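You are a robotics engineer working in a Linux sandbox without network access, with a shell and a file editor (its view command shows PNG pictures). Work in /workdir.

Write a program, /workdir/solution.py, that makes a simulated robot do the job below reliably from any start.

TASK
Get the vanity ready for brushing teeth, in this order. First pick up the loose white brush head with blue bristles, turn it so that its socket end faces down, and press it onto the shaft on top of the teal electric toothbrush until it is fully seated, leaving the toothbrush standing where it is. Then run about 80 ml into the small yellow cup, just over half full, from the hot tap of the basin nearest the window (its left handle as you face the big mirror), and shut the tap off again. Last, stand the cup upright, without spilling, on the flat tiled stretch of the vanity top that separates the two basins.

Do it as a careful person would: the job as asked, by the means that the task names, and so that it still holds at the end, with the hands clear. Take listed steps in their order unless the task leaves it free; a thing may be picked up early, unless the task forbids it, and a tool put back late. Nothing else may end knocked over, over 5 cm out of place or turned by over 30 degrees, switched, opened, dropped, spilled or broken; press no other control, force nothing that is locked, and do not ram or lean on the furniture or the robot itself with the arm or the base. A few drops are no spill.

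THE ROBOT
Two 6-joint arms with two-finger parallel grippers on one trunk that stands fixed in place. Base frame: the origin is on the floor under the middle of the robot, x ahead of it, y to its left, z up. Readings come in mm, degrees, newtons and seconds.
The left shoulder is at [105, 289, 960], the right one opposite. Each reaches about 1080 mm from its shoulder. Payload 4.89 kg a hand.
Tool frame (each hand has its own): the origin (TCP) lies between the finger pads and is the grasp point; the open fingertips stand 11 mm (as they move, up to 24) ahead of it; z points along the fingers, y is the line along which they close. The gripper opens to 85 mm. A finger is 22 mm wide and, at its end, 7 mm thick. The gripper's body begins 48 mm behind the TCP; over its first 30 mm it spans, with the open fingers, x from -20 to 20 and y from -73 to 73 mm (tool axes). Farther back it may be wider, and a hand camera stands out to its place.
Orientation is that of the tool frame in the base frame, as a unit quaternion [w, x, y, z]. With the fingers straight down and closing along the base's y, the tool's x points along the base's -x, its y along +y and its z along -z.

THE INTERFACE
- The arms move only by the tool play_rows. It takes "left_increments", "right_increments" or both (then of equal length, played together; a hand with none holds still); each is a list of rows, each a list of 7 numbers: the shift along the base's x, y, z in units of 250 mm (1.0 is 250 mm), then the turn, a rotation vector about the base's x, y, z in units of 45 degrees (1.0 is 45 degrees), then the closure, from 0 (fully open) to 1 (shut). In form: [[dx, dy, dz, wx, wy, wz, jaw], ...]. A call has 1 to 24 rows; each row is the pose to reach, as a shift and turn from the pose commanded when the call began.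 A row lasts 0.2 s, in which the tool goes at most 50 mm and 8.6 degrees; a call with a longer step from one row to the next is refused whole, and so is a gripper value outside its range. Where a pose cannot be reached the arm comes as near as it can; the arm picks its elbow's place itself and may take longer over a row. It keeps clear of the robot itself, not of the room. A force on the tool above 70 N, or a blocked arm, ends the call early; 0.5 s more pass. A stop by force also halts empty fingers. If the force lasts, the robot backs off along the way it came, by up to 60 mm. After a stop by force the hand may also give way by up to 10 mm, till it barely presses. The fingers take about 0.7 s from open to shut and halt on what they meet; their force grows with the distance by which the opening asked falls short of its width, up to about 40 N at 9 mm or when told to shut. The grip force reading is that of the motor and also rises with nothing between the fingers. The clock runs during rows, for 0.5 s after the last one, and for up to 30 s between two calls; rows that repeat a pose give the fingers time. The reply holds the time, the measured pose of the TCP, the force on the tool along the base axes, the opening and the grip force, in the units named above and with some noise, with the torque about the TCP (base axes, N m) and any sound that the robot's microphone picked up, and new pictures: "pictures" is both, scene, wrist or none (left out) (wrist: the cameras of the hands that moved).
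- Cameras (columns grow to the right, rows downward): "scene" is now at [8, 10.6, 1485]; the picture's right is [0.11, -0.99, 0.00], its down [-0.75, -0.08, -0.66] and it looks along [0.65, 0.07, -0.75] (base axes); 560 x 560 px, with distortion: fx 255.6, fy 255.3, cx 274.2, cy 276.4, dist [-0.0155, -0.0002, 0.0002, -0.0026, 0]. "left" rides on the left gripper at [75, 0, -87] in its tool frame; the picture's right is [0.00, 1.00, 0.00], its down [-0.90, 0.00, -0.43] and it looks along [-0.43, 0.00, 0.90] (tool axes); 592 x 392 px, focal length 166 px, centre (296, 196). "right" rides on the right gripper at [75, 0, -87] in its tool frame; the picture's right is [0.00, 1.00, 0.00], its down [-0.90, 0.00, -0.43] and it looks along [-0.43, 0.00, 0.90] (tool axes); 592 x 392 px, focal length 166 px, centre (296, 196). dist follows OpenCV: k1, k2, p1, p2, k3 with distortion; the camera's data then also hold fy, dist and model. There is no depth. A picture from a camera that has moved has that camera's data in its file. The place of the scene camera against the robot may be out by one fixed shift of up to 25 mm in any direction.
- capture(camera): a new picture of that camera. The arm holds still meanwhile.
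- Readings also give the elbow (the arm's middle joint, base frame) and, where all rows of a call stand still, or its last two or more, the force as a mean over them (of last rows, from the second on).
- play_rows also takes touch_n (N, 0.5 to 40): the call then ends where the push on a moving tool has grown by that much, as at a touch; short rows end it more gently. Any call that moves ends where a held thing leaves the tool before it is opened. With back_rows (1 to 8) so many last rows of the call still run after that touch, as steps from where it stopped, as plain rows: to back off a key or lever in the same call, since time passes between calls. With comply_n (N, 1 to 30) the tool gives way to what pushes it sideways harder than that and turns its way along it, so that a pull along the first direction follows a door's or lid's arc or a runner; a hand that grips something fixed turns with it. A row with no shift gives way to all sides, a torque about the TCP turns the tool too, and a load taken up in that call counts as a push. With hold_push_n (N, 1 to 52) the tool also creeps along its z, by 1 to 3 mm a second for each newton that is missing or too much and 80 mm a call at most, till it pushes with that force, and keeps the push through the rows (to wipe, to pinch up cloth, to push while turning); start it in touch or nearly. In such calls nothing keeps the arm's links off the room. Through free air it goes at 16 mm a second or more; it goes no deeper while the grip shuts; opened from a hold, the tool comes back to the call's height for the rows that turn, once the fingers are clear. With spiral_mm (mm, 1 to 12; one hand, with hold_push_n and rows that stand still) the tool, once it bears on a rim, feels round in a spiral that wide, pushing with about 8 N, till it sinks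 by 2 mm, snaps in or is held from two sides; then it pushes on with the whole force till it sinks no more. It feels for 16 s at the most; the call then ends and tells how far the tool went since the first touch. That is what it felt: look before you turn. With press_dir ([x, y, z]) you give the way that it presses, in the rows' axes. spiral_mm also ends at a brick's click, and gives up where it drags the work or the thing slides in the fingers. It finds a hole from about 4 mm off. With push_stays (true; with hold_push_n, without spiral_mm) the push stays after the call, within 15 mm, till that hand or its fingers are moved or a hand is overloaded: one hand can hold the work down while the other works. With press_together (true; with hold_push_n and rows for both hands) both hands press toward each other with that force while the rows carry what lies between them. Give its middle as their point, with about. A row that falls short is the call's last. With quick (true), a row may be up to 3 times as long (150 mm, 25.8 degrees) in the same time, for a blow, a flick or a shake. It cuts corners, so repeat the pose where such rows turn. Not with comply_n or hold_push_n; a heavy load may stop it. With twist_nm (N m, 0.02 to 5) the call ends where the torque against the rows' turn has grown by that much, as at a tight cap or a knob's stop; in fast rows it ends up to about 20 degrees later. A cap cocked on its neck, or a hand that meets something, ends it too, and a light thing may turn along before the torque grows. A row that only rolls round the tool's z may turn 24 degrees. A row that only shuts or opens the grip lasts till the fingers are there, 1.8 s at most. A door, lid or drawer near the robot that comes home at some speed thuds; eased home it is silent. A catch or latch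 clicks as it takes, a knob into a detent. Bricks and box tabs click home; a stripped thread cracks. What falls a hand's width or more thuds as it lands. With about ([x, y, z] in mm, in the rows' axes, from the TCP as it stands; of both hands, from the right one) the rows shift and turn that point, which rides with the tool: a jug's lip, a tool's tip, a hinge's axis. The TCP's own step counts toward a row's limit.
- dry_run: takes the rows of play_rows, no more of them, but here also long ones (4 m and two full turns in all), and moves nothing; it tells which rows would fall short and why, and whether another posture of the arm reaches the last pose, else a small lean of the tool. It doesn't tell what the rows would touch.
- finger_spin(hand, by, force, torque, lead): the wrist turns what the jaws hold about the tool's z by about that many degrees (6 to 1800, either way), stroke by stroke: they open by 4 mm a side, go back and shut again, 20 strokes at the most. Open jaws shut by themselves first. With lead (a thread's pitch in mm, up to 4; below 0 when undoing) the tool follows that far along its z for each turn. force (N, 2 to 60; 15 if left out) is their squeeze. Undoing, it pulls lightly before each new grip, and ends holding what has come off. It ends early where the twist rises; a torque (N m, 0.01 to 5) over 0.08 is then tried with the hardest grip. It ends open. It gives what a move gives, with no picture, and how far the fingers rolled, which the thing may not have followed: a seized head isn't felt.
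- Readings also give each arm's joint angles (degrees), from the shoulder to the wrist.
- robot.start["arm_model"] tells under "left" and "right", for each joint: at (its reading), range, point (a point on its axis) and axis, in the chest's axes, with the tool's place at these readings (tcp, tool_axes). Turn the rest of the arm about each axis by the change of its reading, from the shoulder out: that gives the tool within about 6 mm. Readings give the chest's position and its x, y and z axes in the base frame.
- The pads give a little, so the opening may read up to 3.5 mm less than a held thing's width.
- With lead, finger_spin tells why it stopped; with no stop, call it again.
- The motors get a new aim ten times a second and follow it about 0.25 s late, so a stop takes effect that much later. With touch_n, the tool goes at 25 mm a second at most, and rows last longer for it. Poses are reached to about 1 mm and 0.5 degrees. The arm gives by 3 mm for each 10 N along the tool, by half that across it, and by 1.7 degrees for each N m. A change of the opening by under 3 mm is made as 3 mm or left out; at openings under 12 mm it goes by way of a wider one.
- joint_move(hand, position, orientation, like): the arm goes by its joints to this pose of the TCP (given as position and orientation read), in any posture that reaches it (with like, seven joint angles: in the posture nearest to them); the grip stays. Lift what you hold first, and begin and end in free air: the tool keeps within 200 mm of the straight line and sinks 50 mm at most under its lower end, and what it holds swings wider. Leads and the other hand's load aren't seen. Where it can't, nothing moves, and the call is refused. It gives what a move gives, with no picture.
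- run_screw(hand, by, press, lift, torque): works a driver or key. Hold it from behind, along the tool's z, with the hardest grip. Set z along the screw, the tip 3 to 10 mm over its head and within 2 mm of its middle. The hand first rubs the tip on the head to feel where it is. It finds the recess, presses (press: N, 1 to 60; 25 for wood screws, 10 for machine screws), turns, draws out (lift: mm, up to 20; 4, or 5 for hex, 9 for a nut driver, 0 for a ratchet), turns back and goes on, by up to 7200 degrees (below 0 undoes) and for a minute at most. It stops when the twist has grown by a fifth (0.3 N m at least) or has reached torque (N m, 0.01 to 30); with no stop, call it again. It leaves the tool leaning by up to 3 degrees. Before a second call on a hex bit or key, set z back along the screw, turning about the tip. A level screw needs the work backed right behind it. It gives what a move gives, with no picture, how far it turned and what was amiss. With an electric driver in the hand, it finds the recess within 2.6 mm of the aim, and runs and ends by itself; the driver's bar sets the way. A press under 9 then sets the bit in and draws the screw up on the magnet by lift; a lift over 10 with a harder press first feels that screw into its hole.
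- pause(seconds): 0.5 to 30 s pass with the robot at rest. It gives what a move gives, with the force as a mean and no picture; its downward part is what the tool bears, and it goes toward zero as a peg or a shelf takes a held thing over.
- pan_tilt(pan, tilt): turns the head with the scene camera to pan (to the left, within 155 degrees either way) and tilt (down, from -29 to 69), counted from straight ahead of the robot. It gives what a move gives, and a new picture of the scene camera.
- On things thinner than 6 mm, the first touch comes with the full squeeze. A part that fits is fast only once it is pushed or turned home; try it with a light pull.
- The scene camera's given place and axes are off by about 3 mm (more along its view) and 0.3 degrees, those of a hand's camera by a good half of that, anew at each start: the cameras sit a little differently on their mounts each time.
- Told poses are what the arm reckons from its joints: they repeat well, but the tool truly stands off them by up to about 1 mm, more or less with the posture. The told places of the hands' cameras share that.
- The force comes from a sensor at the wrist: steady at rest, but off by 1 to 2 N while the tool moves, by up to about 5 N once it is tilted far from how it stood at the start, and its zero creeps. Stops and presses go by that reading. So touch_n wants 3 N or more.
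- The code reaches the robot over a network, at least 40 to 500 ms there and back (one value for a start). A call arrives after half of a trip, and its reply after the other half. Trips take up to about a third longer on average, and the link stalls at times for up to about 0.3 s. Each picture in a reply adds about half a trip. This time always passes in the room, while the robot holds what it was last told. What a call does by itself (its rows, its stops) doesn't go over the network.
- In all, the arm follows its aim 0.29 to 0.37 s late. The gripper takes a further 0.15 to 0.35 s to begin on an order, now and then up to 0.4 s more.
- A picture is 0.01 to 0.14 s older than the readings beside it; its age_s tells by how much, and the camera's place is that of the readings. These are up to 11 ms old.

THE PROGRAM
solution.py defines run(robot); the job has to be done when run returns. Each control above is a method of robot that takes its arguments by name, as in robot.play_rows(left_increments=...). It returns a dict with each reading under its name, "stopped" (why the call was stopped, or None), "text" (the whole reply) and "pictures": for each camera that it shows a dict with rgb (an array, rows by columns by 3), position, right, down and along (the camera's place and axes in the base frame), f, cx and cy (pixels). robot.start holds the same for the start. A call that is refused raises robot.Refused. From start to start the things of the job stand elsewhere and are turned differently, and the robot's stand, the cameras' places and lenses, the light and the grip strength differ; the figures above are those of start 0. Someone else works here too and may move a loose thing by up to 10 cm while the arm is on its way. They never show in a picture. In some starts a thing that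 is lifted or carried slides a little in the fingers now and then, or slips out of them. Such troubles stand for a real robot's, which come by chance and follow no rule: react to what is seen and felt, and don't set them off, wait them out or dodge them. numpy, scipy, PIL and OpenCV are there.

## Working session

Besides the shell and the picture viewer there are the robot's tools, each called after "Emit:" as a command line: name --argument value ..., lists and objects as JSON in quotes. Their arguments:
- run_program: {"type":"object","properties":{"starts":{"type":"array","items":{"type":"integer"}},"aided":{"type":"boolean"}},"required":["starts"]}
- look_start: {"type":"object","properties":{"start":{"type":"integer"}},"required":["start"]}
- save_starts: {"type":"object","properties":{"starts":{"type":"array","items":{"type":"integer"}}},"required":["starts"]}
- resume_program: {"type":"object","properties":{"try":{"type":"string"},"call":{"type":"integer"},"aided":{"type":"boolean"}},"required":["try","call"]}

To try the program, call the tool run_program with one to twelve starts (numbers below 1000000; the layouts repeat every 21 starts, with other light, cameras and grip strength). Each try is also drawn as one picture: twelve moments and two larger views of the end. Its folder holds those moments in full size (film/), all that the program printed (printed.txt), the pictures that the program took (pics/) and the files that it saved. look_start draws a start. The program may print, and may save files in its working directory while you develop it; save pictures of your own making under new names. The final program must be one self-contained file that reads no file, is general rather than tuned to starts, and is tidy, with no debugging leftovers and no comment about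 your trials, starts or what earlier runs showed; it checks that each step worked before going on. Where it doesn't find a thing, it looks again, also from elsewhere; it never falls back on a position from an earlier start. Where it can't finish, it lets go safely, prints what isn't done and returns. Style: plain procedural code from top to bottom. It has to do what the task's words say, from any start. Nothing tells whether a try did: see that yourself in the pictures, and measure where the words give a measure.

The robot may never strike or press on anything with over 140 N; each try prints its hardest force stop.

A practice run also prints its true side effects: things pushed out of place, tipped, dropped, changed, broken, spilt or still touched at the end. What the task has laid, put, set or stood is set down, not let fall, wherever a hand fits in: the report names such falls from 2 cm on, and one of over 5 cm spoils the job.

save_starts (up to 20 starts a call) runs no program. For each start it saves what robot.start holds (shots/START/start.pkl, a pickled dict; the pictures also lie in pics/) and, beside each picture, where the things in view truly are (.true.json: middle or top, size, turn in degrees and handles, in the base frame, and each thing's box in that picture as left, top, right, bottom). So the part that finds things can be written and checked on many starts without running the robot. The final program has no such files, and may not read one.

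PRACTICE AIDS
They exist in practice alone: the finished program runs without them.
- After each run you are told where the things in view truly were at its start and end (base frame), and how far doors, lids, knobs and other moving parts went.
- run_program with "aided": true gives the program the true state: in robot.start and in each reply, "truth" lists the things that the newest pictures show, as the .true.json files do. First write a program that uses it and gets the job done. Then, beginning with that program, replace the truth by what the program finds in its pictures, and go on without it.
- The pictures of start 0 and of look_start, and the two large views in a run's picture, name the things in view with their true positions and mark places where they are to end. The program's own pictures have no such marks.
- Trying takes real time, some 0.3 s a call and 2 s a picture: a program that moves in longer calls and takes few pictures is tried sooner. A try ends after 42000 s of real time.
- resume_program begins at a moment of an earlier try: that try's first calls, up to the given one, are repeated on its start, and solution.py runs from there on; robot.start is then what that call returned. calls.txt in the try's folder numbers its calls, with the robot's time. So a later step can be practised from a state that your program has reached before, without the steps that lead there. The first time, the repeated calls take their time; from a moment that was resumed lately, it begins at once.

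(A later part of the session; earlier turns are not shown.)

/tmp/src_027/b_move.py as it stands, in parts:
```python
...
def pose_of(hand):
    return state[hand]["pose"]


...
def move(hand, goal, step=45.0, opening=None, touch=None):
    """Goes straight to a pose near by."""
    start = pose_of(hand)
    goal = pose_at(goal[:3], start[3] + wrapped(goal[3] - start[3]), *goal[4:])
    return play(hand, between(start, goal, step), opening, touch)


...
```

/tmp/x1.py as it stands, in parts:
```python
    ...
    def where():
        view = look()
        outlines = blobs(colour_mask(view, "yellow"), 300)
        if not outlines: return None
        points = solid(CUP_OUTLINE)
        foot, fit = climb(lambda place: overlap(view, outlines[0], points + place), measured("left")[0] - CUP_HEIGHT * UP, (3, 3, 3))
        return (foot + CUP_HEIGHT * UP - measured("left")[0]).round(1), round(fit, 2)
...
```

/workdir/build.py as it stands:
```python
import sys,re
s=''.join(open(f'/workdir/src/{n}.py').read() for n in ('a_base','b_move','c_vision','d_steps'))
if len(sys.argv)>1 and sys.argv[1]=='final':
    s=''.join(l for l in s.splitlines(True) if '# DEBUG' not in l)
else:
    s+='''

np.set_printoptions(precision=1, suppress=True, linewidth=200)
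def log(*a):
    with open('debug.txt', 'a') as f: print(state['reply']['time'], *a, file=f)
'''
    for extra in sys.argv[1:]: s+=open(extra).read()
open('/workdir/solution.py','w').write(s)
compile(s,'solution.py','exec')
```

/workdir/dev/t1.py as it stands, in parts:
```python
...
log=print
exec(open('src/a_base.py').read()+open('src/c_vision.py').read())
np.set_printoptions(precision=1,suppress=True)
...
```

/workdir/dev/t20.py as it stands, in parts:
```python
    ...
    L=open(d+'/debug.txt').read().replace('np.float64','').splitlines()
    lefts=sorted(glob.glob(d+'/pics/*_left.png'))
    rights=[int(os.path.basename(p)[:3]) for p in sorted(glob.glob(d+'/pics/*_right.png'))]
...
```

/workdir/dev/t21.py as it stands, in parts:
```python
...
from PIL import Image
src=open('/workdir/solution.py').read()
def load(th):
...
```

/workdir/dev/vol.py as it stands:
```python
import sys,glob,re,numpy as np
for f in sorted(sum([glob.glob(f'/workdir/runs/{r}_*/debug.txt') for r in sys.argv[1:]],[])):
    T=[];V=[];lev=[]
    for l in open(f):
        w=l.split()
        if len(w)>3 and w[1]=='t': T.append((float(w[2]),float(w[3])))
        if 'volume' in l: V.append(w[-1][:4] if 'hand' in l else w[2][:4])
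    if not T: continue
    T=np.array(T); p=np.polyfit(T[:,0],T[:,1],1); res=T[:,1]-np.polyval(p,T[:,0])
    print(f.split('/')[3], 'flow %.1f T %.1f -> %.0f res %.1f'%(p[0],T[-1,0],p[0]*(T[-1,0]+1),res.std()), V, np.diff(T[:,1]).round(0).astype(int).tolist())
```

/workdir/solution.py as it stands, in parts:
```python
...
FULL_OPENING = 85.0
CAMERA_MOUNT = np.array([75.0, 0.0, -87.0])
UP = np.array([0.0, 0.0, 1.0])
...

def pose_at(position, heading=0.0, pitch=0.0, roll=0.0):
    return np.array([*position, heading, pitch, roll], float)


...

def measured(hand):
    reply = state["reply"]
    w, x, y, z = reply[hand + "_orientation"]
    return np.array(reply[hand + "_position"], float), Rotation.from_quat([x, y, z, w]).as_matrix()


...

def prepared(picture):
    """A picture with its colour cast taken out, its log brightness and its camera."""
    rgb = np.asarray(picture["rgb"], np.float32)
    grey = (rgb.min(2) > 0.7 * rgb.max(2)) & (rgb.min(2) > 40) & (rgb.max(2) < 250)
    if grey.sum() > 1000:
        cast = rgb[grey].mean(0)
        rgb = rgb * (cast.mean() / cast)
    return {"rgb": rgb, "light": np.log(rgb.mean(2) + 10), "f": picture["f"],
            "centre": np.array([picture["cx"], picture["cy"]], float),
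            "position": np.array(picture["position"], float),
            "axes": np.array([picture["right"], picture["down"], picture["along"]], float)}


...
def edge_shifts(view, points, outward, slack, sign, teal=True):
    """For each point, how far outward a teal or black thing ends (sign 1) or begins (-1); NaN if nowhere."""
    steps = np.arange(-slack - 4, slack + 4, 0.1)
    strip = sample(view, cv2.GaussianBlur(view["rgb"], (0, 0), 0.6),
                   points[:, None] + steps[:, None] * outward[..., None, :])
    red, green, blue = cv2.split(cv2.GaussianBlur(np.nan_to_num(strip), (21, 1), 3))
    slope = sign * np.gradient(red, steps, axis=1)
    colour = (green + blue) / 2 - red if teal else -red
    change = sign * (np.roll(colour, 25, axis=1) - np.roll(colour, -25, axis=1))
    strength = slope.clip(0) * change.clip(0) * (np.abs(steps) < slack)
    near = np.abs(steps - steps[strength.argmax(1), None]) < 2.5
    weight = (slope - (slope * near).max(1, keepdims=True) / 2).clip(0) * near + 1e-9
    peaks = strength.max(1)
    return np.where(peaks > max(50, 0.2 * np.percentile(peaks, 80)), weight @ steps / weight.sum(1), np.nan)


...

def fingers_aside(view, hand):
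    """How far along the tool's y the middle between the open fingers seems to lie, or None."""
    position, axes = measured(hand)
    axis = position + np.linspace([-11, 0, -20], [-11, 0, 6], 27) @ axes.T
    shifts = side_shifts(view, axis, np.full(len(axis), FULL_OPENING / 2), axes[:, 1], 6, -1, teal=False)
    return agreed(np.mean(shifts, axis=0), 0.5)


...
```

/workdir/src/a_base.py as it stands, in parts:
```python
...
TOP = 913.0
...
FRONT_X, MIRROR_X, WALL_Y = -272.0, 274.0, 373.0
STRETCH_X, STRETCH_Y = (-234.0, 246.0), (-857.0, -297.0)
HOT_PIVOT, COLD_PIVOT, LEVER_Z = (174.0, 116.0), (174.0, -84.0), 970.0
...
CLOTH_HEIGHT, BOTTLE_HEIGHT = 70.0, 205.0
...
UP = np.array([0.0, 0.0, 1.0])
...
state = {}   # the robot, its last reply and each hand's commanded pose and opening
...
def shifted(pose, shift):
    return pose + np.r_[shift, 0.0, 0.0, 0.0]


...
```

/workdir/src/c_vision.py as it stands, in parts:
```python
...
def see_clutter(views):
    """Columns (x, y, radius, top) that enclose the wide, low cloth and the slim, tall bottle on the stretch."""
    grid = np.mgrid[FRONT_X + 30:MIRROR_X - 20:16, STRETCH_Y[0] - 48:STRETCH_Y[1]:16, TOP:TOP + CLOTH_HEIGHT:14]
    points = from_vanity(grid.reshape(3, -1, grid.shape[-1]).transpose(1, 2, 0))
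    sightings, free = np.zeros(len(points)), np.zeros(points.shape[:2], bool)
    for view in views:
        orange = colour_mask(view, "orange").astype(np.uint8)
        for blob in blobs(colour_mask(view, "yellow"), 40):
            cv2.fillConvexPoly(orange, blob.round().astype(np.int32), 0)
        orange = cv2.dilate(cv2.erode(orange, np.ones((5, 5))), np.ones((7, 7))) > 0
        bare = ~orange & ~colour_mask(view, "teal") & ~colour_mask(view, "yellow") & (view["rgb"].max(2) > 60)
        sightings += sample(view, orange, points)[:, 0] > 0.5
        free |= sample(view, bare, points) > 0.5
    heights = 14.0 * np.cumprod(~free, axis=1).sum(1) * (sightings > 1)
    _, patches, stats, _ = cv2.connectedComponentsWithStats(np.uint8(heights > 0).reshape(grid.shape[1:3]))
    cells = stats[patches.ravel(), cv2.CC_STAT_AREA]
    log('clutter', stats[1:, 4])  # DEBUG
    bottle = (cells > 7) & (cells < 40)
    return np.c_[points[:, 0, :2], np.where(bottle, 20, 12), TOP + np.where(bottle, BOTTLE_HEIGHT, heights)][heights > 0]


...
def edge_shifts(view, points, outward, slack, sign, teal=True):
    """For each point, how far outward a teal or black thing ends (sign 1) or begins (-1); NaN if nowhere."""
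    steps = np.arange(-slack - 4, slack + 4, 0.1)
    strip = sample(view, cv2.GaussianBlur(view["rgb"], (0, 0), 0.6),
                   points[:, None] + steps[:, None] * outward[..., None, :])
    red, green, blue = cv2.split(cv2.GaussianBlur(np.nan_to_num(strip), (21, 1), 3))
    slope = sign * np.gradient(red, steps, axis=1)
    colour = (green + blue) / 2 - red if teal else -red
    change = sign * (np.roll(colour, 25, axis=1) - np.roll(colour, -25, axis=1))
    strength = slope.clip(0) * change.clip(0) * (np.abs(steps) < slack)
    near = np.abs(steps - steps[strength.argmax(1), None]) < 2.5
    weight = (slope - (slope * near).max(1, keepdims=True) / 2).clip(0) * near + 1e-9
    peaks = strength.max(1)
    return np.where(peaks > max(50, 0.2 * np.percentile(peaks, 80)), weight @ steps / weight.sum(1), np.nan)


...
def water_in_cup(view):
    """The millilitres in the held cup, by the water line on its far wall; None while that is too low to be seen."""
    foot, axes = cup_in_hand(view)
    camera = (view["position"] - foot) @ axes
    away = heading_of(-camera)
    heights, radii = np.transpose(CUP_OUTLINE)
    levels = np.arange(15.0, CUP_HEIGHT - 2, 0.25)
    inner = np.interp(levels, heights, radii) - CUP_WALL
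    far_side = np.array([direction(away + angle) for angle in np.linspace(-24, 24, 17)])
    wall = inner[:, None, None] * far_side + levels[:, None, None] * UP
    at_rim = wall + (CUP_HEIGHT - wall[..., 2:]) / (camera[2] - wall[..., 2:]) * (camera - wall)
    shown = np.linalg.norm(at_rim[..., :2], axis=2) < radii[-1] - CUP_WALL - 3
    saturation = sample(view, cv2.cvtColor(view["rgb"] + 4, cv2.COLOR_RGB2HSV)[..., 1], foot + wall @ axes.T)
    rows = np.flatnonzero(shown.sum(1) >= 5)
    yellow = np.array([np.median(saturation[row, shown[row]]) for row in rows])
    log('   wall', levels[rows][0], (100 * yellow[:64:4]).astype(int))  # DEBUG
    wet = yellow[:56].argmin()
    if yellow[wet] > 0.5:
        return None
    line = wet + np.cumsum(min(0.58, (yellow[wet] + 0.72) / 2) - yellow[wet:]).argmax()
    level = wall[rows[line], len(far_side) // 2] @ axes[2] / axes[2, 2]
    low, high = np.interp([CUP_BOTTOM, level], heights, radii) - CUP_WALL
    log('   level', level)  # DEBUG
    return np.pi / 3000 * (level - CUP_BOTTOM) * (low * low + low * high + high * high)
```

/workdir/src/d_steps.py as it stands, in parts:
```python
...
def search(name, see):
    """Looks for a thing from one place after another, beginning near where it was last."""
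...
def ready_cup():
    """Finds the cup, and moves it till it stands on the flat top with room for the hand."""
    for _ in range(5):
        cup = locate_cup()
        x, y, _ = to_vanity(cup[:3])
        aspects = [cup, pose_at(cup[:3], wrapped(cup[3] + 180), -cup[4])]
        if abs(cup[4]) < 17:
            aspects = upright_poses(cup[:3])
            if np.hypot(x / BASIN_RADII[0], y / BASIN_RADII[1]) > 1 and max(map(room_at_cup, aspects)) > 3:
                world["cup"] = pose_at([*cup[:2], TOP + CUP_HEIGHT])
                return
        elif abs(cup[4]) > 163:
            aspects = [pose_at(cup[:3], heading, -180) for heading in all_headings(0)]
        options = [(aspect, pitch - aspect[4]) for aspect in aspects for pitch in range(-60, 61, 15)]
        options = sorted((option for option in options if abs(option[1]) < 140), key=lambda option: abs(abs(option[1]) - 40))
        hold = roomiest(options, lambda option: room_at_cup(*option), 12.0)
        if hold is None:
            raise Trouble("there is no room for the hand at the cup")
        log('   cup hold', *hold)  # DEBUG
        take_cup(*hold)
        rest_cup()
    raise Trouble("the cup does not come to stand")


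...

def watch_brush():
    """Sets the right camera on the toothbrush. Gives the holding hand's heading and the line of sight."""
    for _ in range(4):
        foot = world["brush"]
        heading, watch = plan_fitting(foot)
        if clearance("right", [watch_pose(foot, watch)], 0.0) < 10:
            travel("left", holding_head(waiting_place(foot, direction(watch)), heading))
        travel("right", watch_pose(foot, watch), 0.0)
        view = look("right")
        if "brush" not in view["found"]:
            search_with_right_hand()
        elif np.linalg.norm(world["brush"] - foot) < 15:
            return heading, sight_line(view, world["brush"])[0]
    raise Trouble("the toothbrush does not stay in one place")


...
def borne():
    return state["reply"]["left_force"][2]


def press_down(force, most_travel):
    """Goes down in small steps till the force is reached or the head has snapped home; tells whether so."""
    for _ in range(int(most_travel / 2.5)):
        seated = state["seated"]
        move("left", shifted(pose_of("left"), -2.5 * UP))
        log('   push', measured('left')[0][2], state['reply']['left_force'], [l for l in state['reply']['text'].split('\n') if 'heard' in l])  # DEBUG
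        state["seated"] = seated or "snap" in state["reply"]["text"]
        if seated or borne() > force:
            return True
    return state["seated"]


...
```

```bash
cd /workdir && for d in runs/02[47]_start* runs/032_start*; do echo -n "$d: "; grep -B1 -A1 "snap" $d/debug.txt | sed -E 's/.*push ([0-9.]+) \[[^,]*,[^,]*, ([-0-9.]+)\].*/\1:\2/' | tr '\n' ' '; grep -c poke $d/debug.txt; done; python dev/vol.py 027 032
```

```text
runs/024_start13: 1112.8:21.7 1109.0:16.9 1108.5:23.2 1
runs/024_start17: 1111.0:21.8 1107.0:18.2 1106.8:23.8 3
runs/024_start3: 1116.6:18.7 1112.1:14.0 1112.0:20.6 1
runs/024_start4: 1113.0:21.0 1109.0:19.1 1108.9:23.9 1
runs/024_start6: 65.5    sank 6.702268584765989 1114.0:11.4 1112.8:14.3 1
runs/024_start7: 1111.6:20.3 1107.4:15.1 1107.3:20.6 1
runs/027_start100: 1119.0:19.6 1114.8:15.5 1114.7:21.8 1
runs/027_start101: 60.1    sank 6.457804932732188 1112.8:9.5 1111.2:11.3 1
runs/027_start106: 1112.3:18.9 1107.7:15.2 1107.6:22.3 1
runs/027_start107: 1115.7:23.4 1111.4:19.8 1111.4:25.1 1
runs/027_start113: 1111.4:25.9 1107.5:19.4 1107.3:26.5 1
runs/027_start12: 1114.0:20.0 1110.1:15.4 1109.2:24.0 3
runs/027_start14: 72.5    sank 6.516218698172679 1110.4:11.3 1109.9:16.7 1
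runs/027_start15: 0
runs/027_start18: 1114.9:21.7 1111.2:17.0 1111.0:25.2 1
runs/027_start19: 1113.1:11.3 1109.2:8.0 1109.0:14.6 1
runs/027_start20: 1113.8:14.2 1109.9:9.7 1109.6:17.8 4
runs/027_start5: 1110.2:25.7 1106.2:21.2 1106.1:27.0 1
runs/032_start126: 1114.4:30.0 1109.7:24.1 1109.5:29.6 1
runs/032_start129: 1114.3:22.7 1110.7:16.8 1109.6:22.2 4
runs/032_start130: 1113.8:17.4 1109.3:13.1 1109.2:17.8 1
runs/032_start131: 1111.3:23.6 1107.5:20.2 1107.3:24.4 1
runs/032_start132: 69.2    sank 6.7024146997453045 1114.2:9.1 1113.0:14.3 1
runs/032_start133: 1116.9:22.6 1112.4:17.9 1112.3:24.5 1
runs/032_start135: 1113.5:15.3 1110.8:17.2 1110.5:23.9 1
runs/032_start136: 1114.7:18.1 1109.8:14.5 1109.8:20.1 1
runs/032_start137: 1114.6:18.7 1110.7:14.3 1110.6:22.3 1
runs/032_start139: 1110.8:18.6 1107.5:15.6 1106.4:21.7 1
runs/032_start140: 1111.0:13.3 1108.6:13.1 1108.1:18.4 1
runs/032_start15: 1114.5:14.8 1111.2:13.3 1110.3:15.9 1
027_start100 flow 4.1 T 14.6 -> 64 res 0.7 ['75.4', '80.1', '80.7'] [6, 6, 7, 6, 7, 6, 4, 8]
027_start101 flow 4.5 T 13.6 -> 66 res 1.1 ['None', '78.9', '83.1'] [8, 4, 8, 8, 8, 8, 6]
027_start106 flow 3.3 T 17.8 -> 62 res 2.5 ['87.4', '91.2'] [4, 7, 4, 8, 5, 5, 2, 0, 11, 8]
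027_start107 flow 4.7 T 13.1 -> 67 res 0.9 ['67.4', '79.5', '82.5'] [9, 6, 9, 8, 9, 10]
027_start113 flow 5.4 T 10.7 -> 63 res 1.1 ['None', 'None', '78.3', '80.7'] [6, 11, 9, 10, 7]
027_start12 flow 4.4 T 13.3 -> 63 res 1.2 ['71.9', '85.0', '83.1'] [9, 7, 6, 5, 8, 9, 4]
027_start14 flow 3.5 T 16.8 -> 62 res 2.1 ['None', '90.6', '96.3'] [1, 5, 9, 6, 6, 2, 4, 9, 8]
027_start18 flow 7.5 T 9.1 -> 76 res 1.7 ['71.9', '79.5', '85.6'] [12, 10, 12, 17]
027_start19 flow 4.8 T 11.7 -> 61 res 0.3 ['65.7', '78.3', '79.5'] [8, 7, 7, 7, 8, 8]
027_start20 flow 4.2 T 13.4 -> 61 res 1.2 ['67.9', '80.1', '80.1'] [8, 4, 7, 8, 4, 10, 6]
027_start5 flow 4.6 T 13.7 -> 68 res 1.9 ['70.8', '78.3', '82.5'] [8, 9, 4, 7, 6, 12, 8]
032_start126 flow 4.1 T 11.7 -> 52 res 1.6 ['None', '74.1', '80.7', '81.3'] [10, 5, 11, 6, 5]
032_start129 flow 5.0 T 9.7 -> 53 res 0.4 ['None', '68.0', '77.4', '78.9'] [9, 9, 8, 10]
032_start130 flow 4.9 T 10.5 -> 56 res 0.4 ['None', 'None', '75.0', '80.4', '83.7'] [9, 7, 7, 9, 8]
032_start131 flow 6.5 T 8.7 -> 63 res 1.2 ['None', '75.2', '79.3', '83.6'] [7, 13, 9, 12]
032_start132 flow 3.6 T 14.8 -> 56 res 1.1 ['62.5', '75.9', '81.0', '81.7'] [6, 8, 6, 5, 4, 8, 8]
032_start133 flow 4.4 T 11.7 -> 56 res 1.1 ['None', '73.3', '79.3', '77.8'] [7, 9, 6, 11, 6]
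032_start135 flow 4.9 T 11.5 -> 61 res 1.5 ['None', '73.5', '78.7', '73.8'] [12, 6, 12, 5, 10]
032_start136 flow 6.0 T 9.9 -> 65 res 0.7 ['None', '73.0', '79.7', '78.7'] [12, 9, 11, 12]
032_start137 flow 4.3 T 11.3 -> 53 res 0.8 ['None', '70.0', '77.9', '78.5'] [5, 10, 7, 7, 8]
032_start139 flow 5.9 T 10.2 -> 66 res 0.7 ['69.3', '77.3', '81.6'] [12, 9, 13, 11]
032_start140 flow 5.0 T 11.3 -> 61 res 1.7 ['None', '71.8', '78.8', '77.9', '75.0'] [6, 7, 9, 12, 8]
032_start15 flow 4.5 T 10.9 -> 54 res 1.4 ['None', '62.4', '75.3', '78.7', '85.2'] [6, 10, 4, 9, 10]
```

```bash
cd /workdir && cat > dev/t22.py <<'EOF'
import sys,re,glob,json,os
import numpy as np
from PIL import Image
src=open('/workdir/solution.py').read()
def load(th):
    s=src.replace("0.2 * np.percentile(peaks, 80)",th)
    g={}; exec(s,g); g['log']=lambda *a:None; return g
gs=[load(t) for t in ("0.2 * np.percentile(peaks, 80)","0")]
C=np.array([[0,1,0],[-0.9,0,-0.43],[-0.43,0,0.9]]); C=C/np.linalg.norm(C,axis=1,keepdims=True)
for d in sorted(glob.glob('runs/02[47]_start*')+glob.glob('runs/032_start*')):
    out=[]
    for g in gs:
        o=[]
        for p in sorted(glob.glob(d+'/pics/*_left.png'))[1:4]:
            j=json.load(open(p[:-4]+'.json')); j['rgb']=np.array(Image.open(p).convert('RGB'))
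            v=g['prepared'](j); R=v['axes'].T@C; pos=v['position']-R@g['CAMERA_MOUNT']
            g['measured']=lambda h:(pos,R)
            a=g['fingers_aside'](v,'left'); o.append(None if a is None else round(float(a),2))
        out.append(o)
    print(d[5:],*out)
EOF
python dev/t22.py
```

```text
024_start13 [-0.88, -0.89, -0.84] [-0.89, -0.91, -0.86]
024_start17 [-0.47, -0.5, None] [-0.47, -0.5, -0.53]
024_start3 [0.62, 0.62, None] [0.62, 0.62, 0.61]
024_start4 [-0.67, -0.64, -0.55] [-0.67, -0.66, -0.66]
024_start6 [0.12, 0.2, 0.14] [0.12, 0.19, 0.1]
024_start7 [1.32, 1.33, None] [1.29, 1.32, 1.23]
027_start100 [-0.13, -0.11, None] [-0.18, -0.12, None]
027_start101 [-1.33, -1.35, -1.35] [-1.39, -1.38, -1.34]
027_start106 [-0.6, -0.6, -0.56] [-0.63, -0.59, -0.57]
027_start107 [-0.04, -0.05, -0.02] [-0.06, -0.04, 0.02]
027_start113 [-0.61, -0.61, -0.59] [-0.64, -0.61, -0.56]
027_start12 [-1.47, -1.39, -1.46] [-1.53, -1.4, -1.44]
027_start14 [0.13, 0.12, 0.3] [0.12, 0.12, 0.3]
027_start15 [0.59, 0.53, None] [0.53, 0.53, 0.56]
027_start18 [-0.96, -0.96, -0.93] [-1.01, -0.98, -0.92]
027_start19 [0.78, 0.77, None] [0.75, 0.75, 0.8]
027_start20 [0.41, 0.41, 0.44] [0.39, 0.4, 0.43]
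027_start5 [1.19, 1.19, None] [1.2, 1.18, 1.21]
032_start126 [0.6, 0.58, None] [0.6, 0.57, 0.66]
032_start129 [-0.28, -0.33, None] [-0.31, -0.35, -0.3]
032_start130 [0.25, 0.27, 0.32] [0.21, 0.27, 0.33]
032_start131 [-0.67, -0.67, None] [-0.73, -0.67, -0.66]
032_start132 [0.89, 0.9, 0.91] [0.89, 0.89, 0.9]
032_start133 [0.36, 0.36, None] [0.36, 0.34, None]
032_start135 [-0.02, 0.07, 0.14] [-0.01, 0.07, 0.12]
032_start136 [-0.9, -0.9, None] [-0.93, -0.91, -0.08]
032_start137 [-0.23, -0.19, -0.11] [-0.25, -0.21, -0.14]
032_start139 [-0.71, -0.7, None] [-0.73, -0.7, -0.69]
032_start140 [-1.14, -1.12, -1.14] [-1.15, -1.14, -1.09]
032_start15 [0.58, 0.55, None] [0.53, 0.54, 0.61]
```

```bash
cd /workdir && cp -r src /tmp/src_032 && python - <<'EOF'
import re
def sub(f,a,b):
    s=open(f).read(); assert s.count(a)==1,(f,a,s.count(a)); open(f,'w').write(s.replace(a,b))
V,D,M,B='src/c_vision.py','src/d_steps.py','src/b_move.py','src/a_base.py'
sub(V,'''    peaks = strength.max(1)
    return np.where(peaks > max(50, 0.2 * np.percentile(peaks, 80)), weight @ steps / weight.sum(1), np.nan)
''','''    return np.where(strength.max(1) > 50, weight @ steps / weight.sum(1), np.nan)
''')
sub(V,'''    return np.c_[points[:, 0, :2], np.where(bottle, 20, 12), TOP + np.where(bottle, BOTTLE_HEIGHT, heights)][heights > 0]
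''','''    columns = np.c_[points[:, 0, :2], np.where(bottle, 20, 12), TOP + np.where(bottle, BOTTLE_HEIGHT, heights)]
    return columns[heights > 0]
''')
sub(V,'''"""The millilitres in the held cup, by the water line on its far wall; None while that is too low to be seen."""''',
      '''"""The millilitres in the held cup, by the water line on its far wall; None while that is out of sight."""''')
sub(D,'''        options = sorted((option for option in options if abs(option[1]) < 140), key=lambda option: abs(abs(option[1]) - 40))
''','''        options = [(aspect, slant) for aspect, slant in options if abs(slant) < 140]
        options.sort(key=lambda option: abs(abs(option[1]) - 40))
''')
sub(D,'''def press_down(force, most_travel):
    """Goes down in small steps till the force is reached or the head has snapped home; tells whether so."""
    for _ in range(int(most_travel / 2.5)):
        seated = state["seated"]
        move("left", shifted(pose_of("left"), -2.5 * UP))
''','''def listen_for_snap():
    state["seated"] = state["seated"] or "snap" in state["reply"]["text"]


def press_down(force, most_travel):
    """Goes down in small steps till the force is reached, or till one step after the head has snapped home."""
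    listen_for_snap()
    for _ in range(int(most_travel / 2.5)):
        seated = state["seated"]
        move("left", shifted(pose_of("left"), -2.5 * UP))
''')
sub(D,'''        state["seated"] = seated or "snap" in state["reply"]["text"]
        if seated or borne() > force:
            return True
    return state["seated"]
''','''        listen_for_snap()
        if seated or borne() > force:
            return
''')
s=open(D).read()
m=re.search(r'def search_with_right_hand\(\):.*?was not found"\)\n\n\n',s,re.S)
s=s.replace(m.group(0),'').replace('def watch_brush():',m.group(0)+'def watch_brush():')
open(D,'w').write(s)
for f in (B,M,V):
    s=open(f).read().rstrip('\n')+'\n\n\n'; open(f,'w').write(s)
EOF
python build.py final && awk 'length>120 {print FILENAME": "FNR": "length}' solution.py; python -m pyflakes solution.py 2>&1 | head; python -m pycodestyle --max-line-length=120 solution.py 2>&1 | head; python - <<'EOF'
import ast,re
s=open('/workdir/solution.py').read()
t=ast.parse(s)
names=[n.name for n in t.body if isinstance(n,(ast.FunctionDef,ast.ClassDef))]
for n in t.body:
    if isinstance(n,ast.Assign):
        names+= [x.id for tg in n.targets for x in ast.walk(tg) if isinstance(x,ast.Name)]
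print([n for n in names if len(re.findall(r'\b'+n+r'\b',s))<2], len(s.splitlines()), 'log(' in s.replace('np.log(',''))
EOF
grep -h "left the tool\|slipped\|did not come along" runs/*/printed.txt | wc -l; grep -l "left the tool\|slipped\|did not come along" runs/*/printed.txt
```

```text
python3.13: No module named pyflakes
python3.13: No module named pycodestyle
['STRETCH_X'] 1481 False
15
runs/010_start0/printed.txt
runs/012_start0/printed.txt
runs/016_start14/printed.txt
runs/017_start14/printed.txt
runs/018_start14/printed.txt
runs/019_start13/printed.txt
runs/019_start15/printed.txt
runs/019_start6/printed.txt
runs/019_start7/printed.txt
runs/024_start13/printed.txt
runs/024_start7/printed.txt
runs/032_start129/printed.txt
runs/032_start140/printed.txt
```

```bash
cd /workdir && for f in $(grep -l "left the tool\|slipped\|did not come along" runs/*/printed.txt); do d=$(dirname $f); echo "== $d"; cut -c1-120 $f | head -8; [ -f $d/debug.txt ] && grep -B3 "left the tool" $d/debug.txt | grep -E "grip|left the" | cut -c1-190; done
```

```text
== runs/010_start0
(0, 0, 0) [0.2 0.7 0.2] [-1.6  0.3 -2.1]
(0, 0, -4) [ 0.1  0.7 -0.1] [-1.6  0.3 -2.1]
(0, 0, -8) [ 0.1  0.6 -0.1] [-1.1 -0.9 -1.2]
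(0, 0.5, -8) [ 0.2  0.1 -0.1] [-1.6  0.3 -2.1]
(0, 1, -8) [ 0.1 -0.4 -0.1] [-1.6  0.3 -2.1]
(0, 1.5, -8) [0.1 0.1 0. ] [-1.6  0.3 -2.1]
(0, 1, -8) [0.1 0.6 0. ] [-1.6  0.3 -2.1]
(0, 0.5, -8) [0.2 0.2 0. ] [-1.6  0.3 -2.1]
== runs/012_start0
   t 13.9 [875.7, 676.7, 974.8] F [0.3, 0.5, 0.2]  M [-0.08, 0.05, -0.37] w 39.6 19.9 []
       {'name': 'window side hot tap', 'centre': [886.0, 641.0, 959.0], 'now': 13.1}
   t 27.0 [775.4, 159.1, 976.1] F [0.1, 0.2, -1.0] [0.25, 0.28, -0.76] M [-0.07, 0.01, -0.02] w 64.8 18.8 []
   t 28.9 [775.7, 158.9, 1086.1] F [0.6, 0.0, -1.0]  M [-0.04, 0.07, -0.04] w 64.8 18.8 []
STOP left stopped in row 4 (left hand): the held thing left the tool; the commanded pose is now the measured one
Traceback (most recent call last):
== runs/016_start14
Trying again: stopped in row 11 (left hand): the held thing left the tool; the commanded pose is now the measured one
Trying again: the cup does not stay in one place
Trying again: the cup does not stay in one place
Trying again: the cup does not stay in one place
Stopped: the cup does not stay in one place
Not done: filling the cup, standing the cup between the basins
105.0    grip cup 64.8 39.7
109.7 stop left stopped in row 11 (left hand): the held thing left the tool; the commanded pose is now the measured one [ 752.6   94.8 1234. ] [-0.3, 0.1, -0.9]
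== runs/017_start14
[755.9, 82.5, 995.2] 64.8 [755.9  82.5 995.2   9.6  25.    0. ]
(array([-3.4, -0.3,  1. ]), np.float64(0.97))
107.7 1020.1 64.8 39.8 (array([-2.5, -0.4,  0. ]), np.float64(0.97))
109.0 1044.9 64.8 40.0 (array([-2.3, -0.5,  0.1]), np.float64(0.97))
110.3 1069.5 64.8 39.9 (array([-1.9, -0.6, -0.2]), np.float64(0.97))
111.6 1095.4 64.8 40.1 (array([-2. , -0.7, -0.2]), np.float64(0.97))
112.9 1119.6 64.8 39.7 (array([-1.5, -0.6, -0.3]), np.float64(0.97))
114.2 1144.5 64.8 40.3 (array([-1.9, -0.7,  0.9]), np.float64(0.97))
116.4 stop left stopped in row 1 (left hand): the held thing left the tool; the commanded pose is now the measured one [ 755.6   82.7 1173.2] [-0.6, 0.8, -0.9]
== runs/018_start14
64.8 (array([-8.5, -1.2, 12.7]), np.float64(0.96))
108.1 1000.0 64.4 38.7 (array([-7.5, -1.2, 12.3]), np.float64(0.97))
109.6 1029.8 64.4 39.9 (array([-7.2, -1.4, 12.2]), np.float64(0.97))
111.1 1060.1 64.4 39.9 (array([-7.4, -1. , 12.5]), np.float64(0.97))
112.6 1089.9 64.4 39.9 (array([-7.2, -1.3, 12.3]), np.float64(0.97))
114.1 1120.1 64.4 40.0 (array([-7.4, -1.3, 13.7]), np.float64(0.97))
115.6 1150.2 64.4 39.8 (array([-7.4, -1.6, 13.6]), np.float64(0.97))
stopped in row 2 (left hand): the held thing left the tool; the commanded pose is now the measured one
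117.4 stop left stopped in row 2 (left hand): the held thing left the tool; the commanded pose is now the measured one [ 761.5   83.7 1180.3] [-0.4, 0.5, -1.2]
== runs/019_start13
Trying again: stopped in row 5 (left hand): the held thing left the tool; the commanded pose is now the measured one
Trying again: the cup does not stay in one place
Trying again: the cup does not stay in one place
Trying again: the cup does not stay in one place
Stopped: the cup does not stay in one place
Not done: filling the cup, standing the cup between the basins
187.2    grip cup 64.4 40.5
190.5 stop left stopped in row 5 (left hand): the held thing left the tool; the commanded pose is now the measured one [ 782.3  135.5 1054.8] [1.1, -0.9, 0.6]
== runs/019_start15
Trying again: stopped in row 11 (left hand): the held thing left the tool; the commanded pose is now the measured one
Trying again: there is no room for the arm
Trying again: there is no room for the arm
Trying again: there is no room for the arm
Stopped: there is no room for the arm
Not done: fitting the brush head, filling the cup, standing the cup between the basins
43.2 stop left stopped in row 11 (left hand): the held thing left the tool; the commanded pose is now the measured one [ 680.7   48.8 1062. ] [1.6, 0.6, 0.2]
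== runs/019_start6
Trying again: stopped in row 10 (left hand): the held thing left the tool; the commanded pose is now the measured one
Trying again: stopped in row 6 (left hand): the held thing left the tool; the commanded pose is now the measured one
Trying again: the cup does not stay in one place
Trying again: the cup does not stay in one place
Stopped: the cup does not stay in one place
Not done: filling the cup, standing the cup between the basins
135.2    grip cup 63.6 22.9
139.2 stop left stopped in row 10 (left hand): the held thing left the tool; the commanded pose is now the measured one [ 813.8  295.1 1055.3] [0.8, -0.3, -0.1]
181.1    grip cup 65.6 22.9
184.4 stop left stopped in row 6 (left hand): the held thing left the tool; the commanded pose is now the measured one [ 861.4  273.8 1055.4] [-0.7, 0.5, -0.1]
== runs/019_start7
Trying again: stopped in row 15 (left hand): the held thing left the tool; the commanded pose is now the measured one
Trying again: there is no room for the arm
Trying again: there is no room for the arm
Trying again: there is no room for the arm
Stopped: there is no room for the arm
Not done: fitting the brush head, filling the cup, standing the cup between the basins
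43.2 stop left stopped in row 15 (left hand): the held thing left the tool; the commanded pose is now the measured one [ 583.1  116.1 1174.8] [2.1, 0.3, -1.6]
== runs/024_start13
Trouble: stopped in row 4 (left hand): the held thing left the tool; the commanded pose is now the measured one
The cup holds about 82 ml.
Done.
53.7 stop left stopped in row 4 (left hand): the held thing left the tool; the commanded pose is now the measured one [528.4 181.7 998.1] [-0.1, -0.1, 0.4]
== runs/024_start7
Trouble: stopped in row 5 (left hand): the held thing left the tool; the commanded pose is now the measured one
The cup holds about 86 ml.
Done.
44.2 stop left stopped in row 5 (left hand): the held thing left the tool; the commanded pose is now the measured one [568.9 173.  989.5] [1.0, 0.8, -0.2]
== runs/032_start129
Trouble: the toothbrush is no longer where it was
Trouble: stopped in row 9 (left hand): the held thing left the tool; the commanded pose is now the measured one
The cup holds about 79 ml.
Done.
191.2    grip cup 64.3 36.2
195.6 stop left stopped in row 9 (left hand): the held thing left the tool; the commanded pose is now the measured one [ 725.9  243.8 1025.5] [0.0, 0.2, -0.2]
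== runs/032_start140
Trouble: the cup is no longer where it was
Trouble: stopped in row 4 (left hand): the held thing left the tool; the commanded pose is now the measured one
The cup holds about 75 ml.
Done.
280.6 stop left stopped in row 4 (left hand): the held thing left the tool; the commanded pose is now the measured one [ 762.4  289.5 1021.3] [1.1, -0.2, -0.2]
```

```bash
cd /workdir && sed -i 's/^STRETCH_X, STRETCH_Y = (-234.0, 246.0), (-857.0, -297.0)$/STRETCH_Y = (-857.0, -297.0)/' src/a_base.py && python build.py final && grep -n "STRETCH_Y =" solution.py && grep -n -i "debug\|start [0-9]\|trial\|open(" solution.py; python -c "
import solution; print(solution.run)"
```

```text
23:STRETCH_Y = (-857.0, -297.0)
<function run at 0x7f637bd20720>
```

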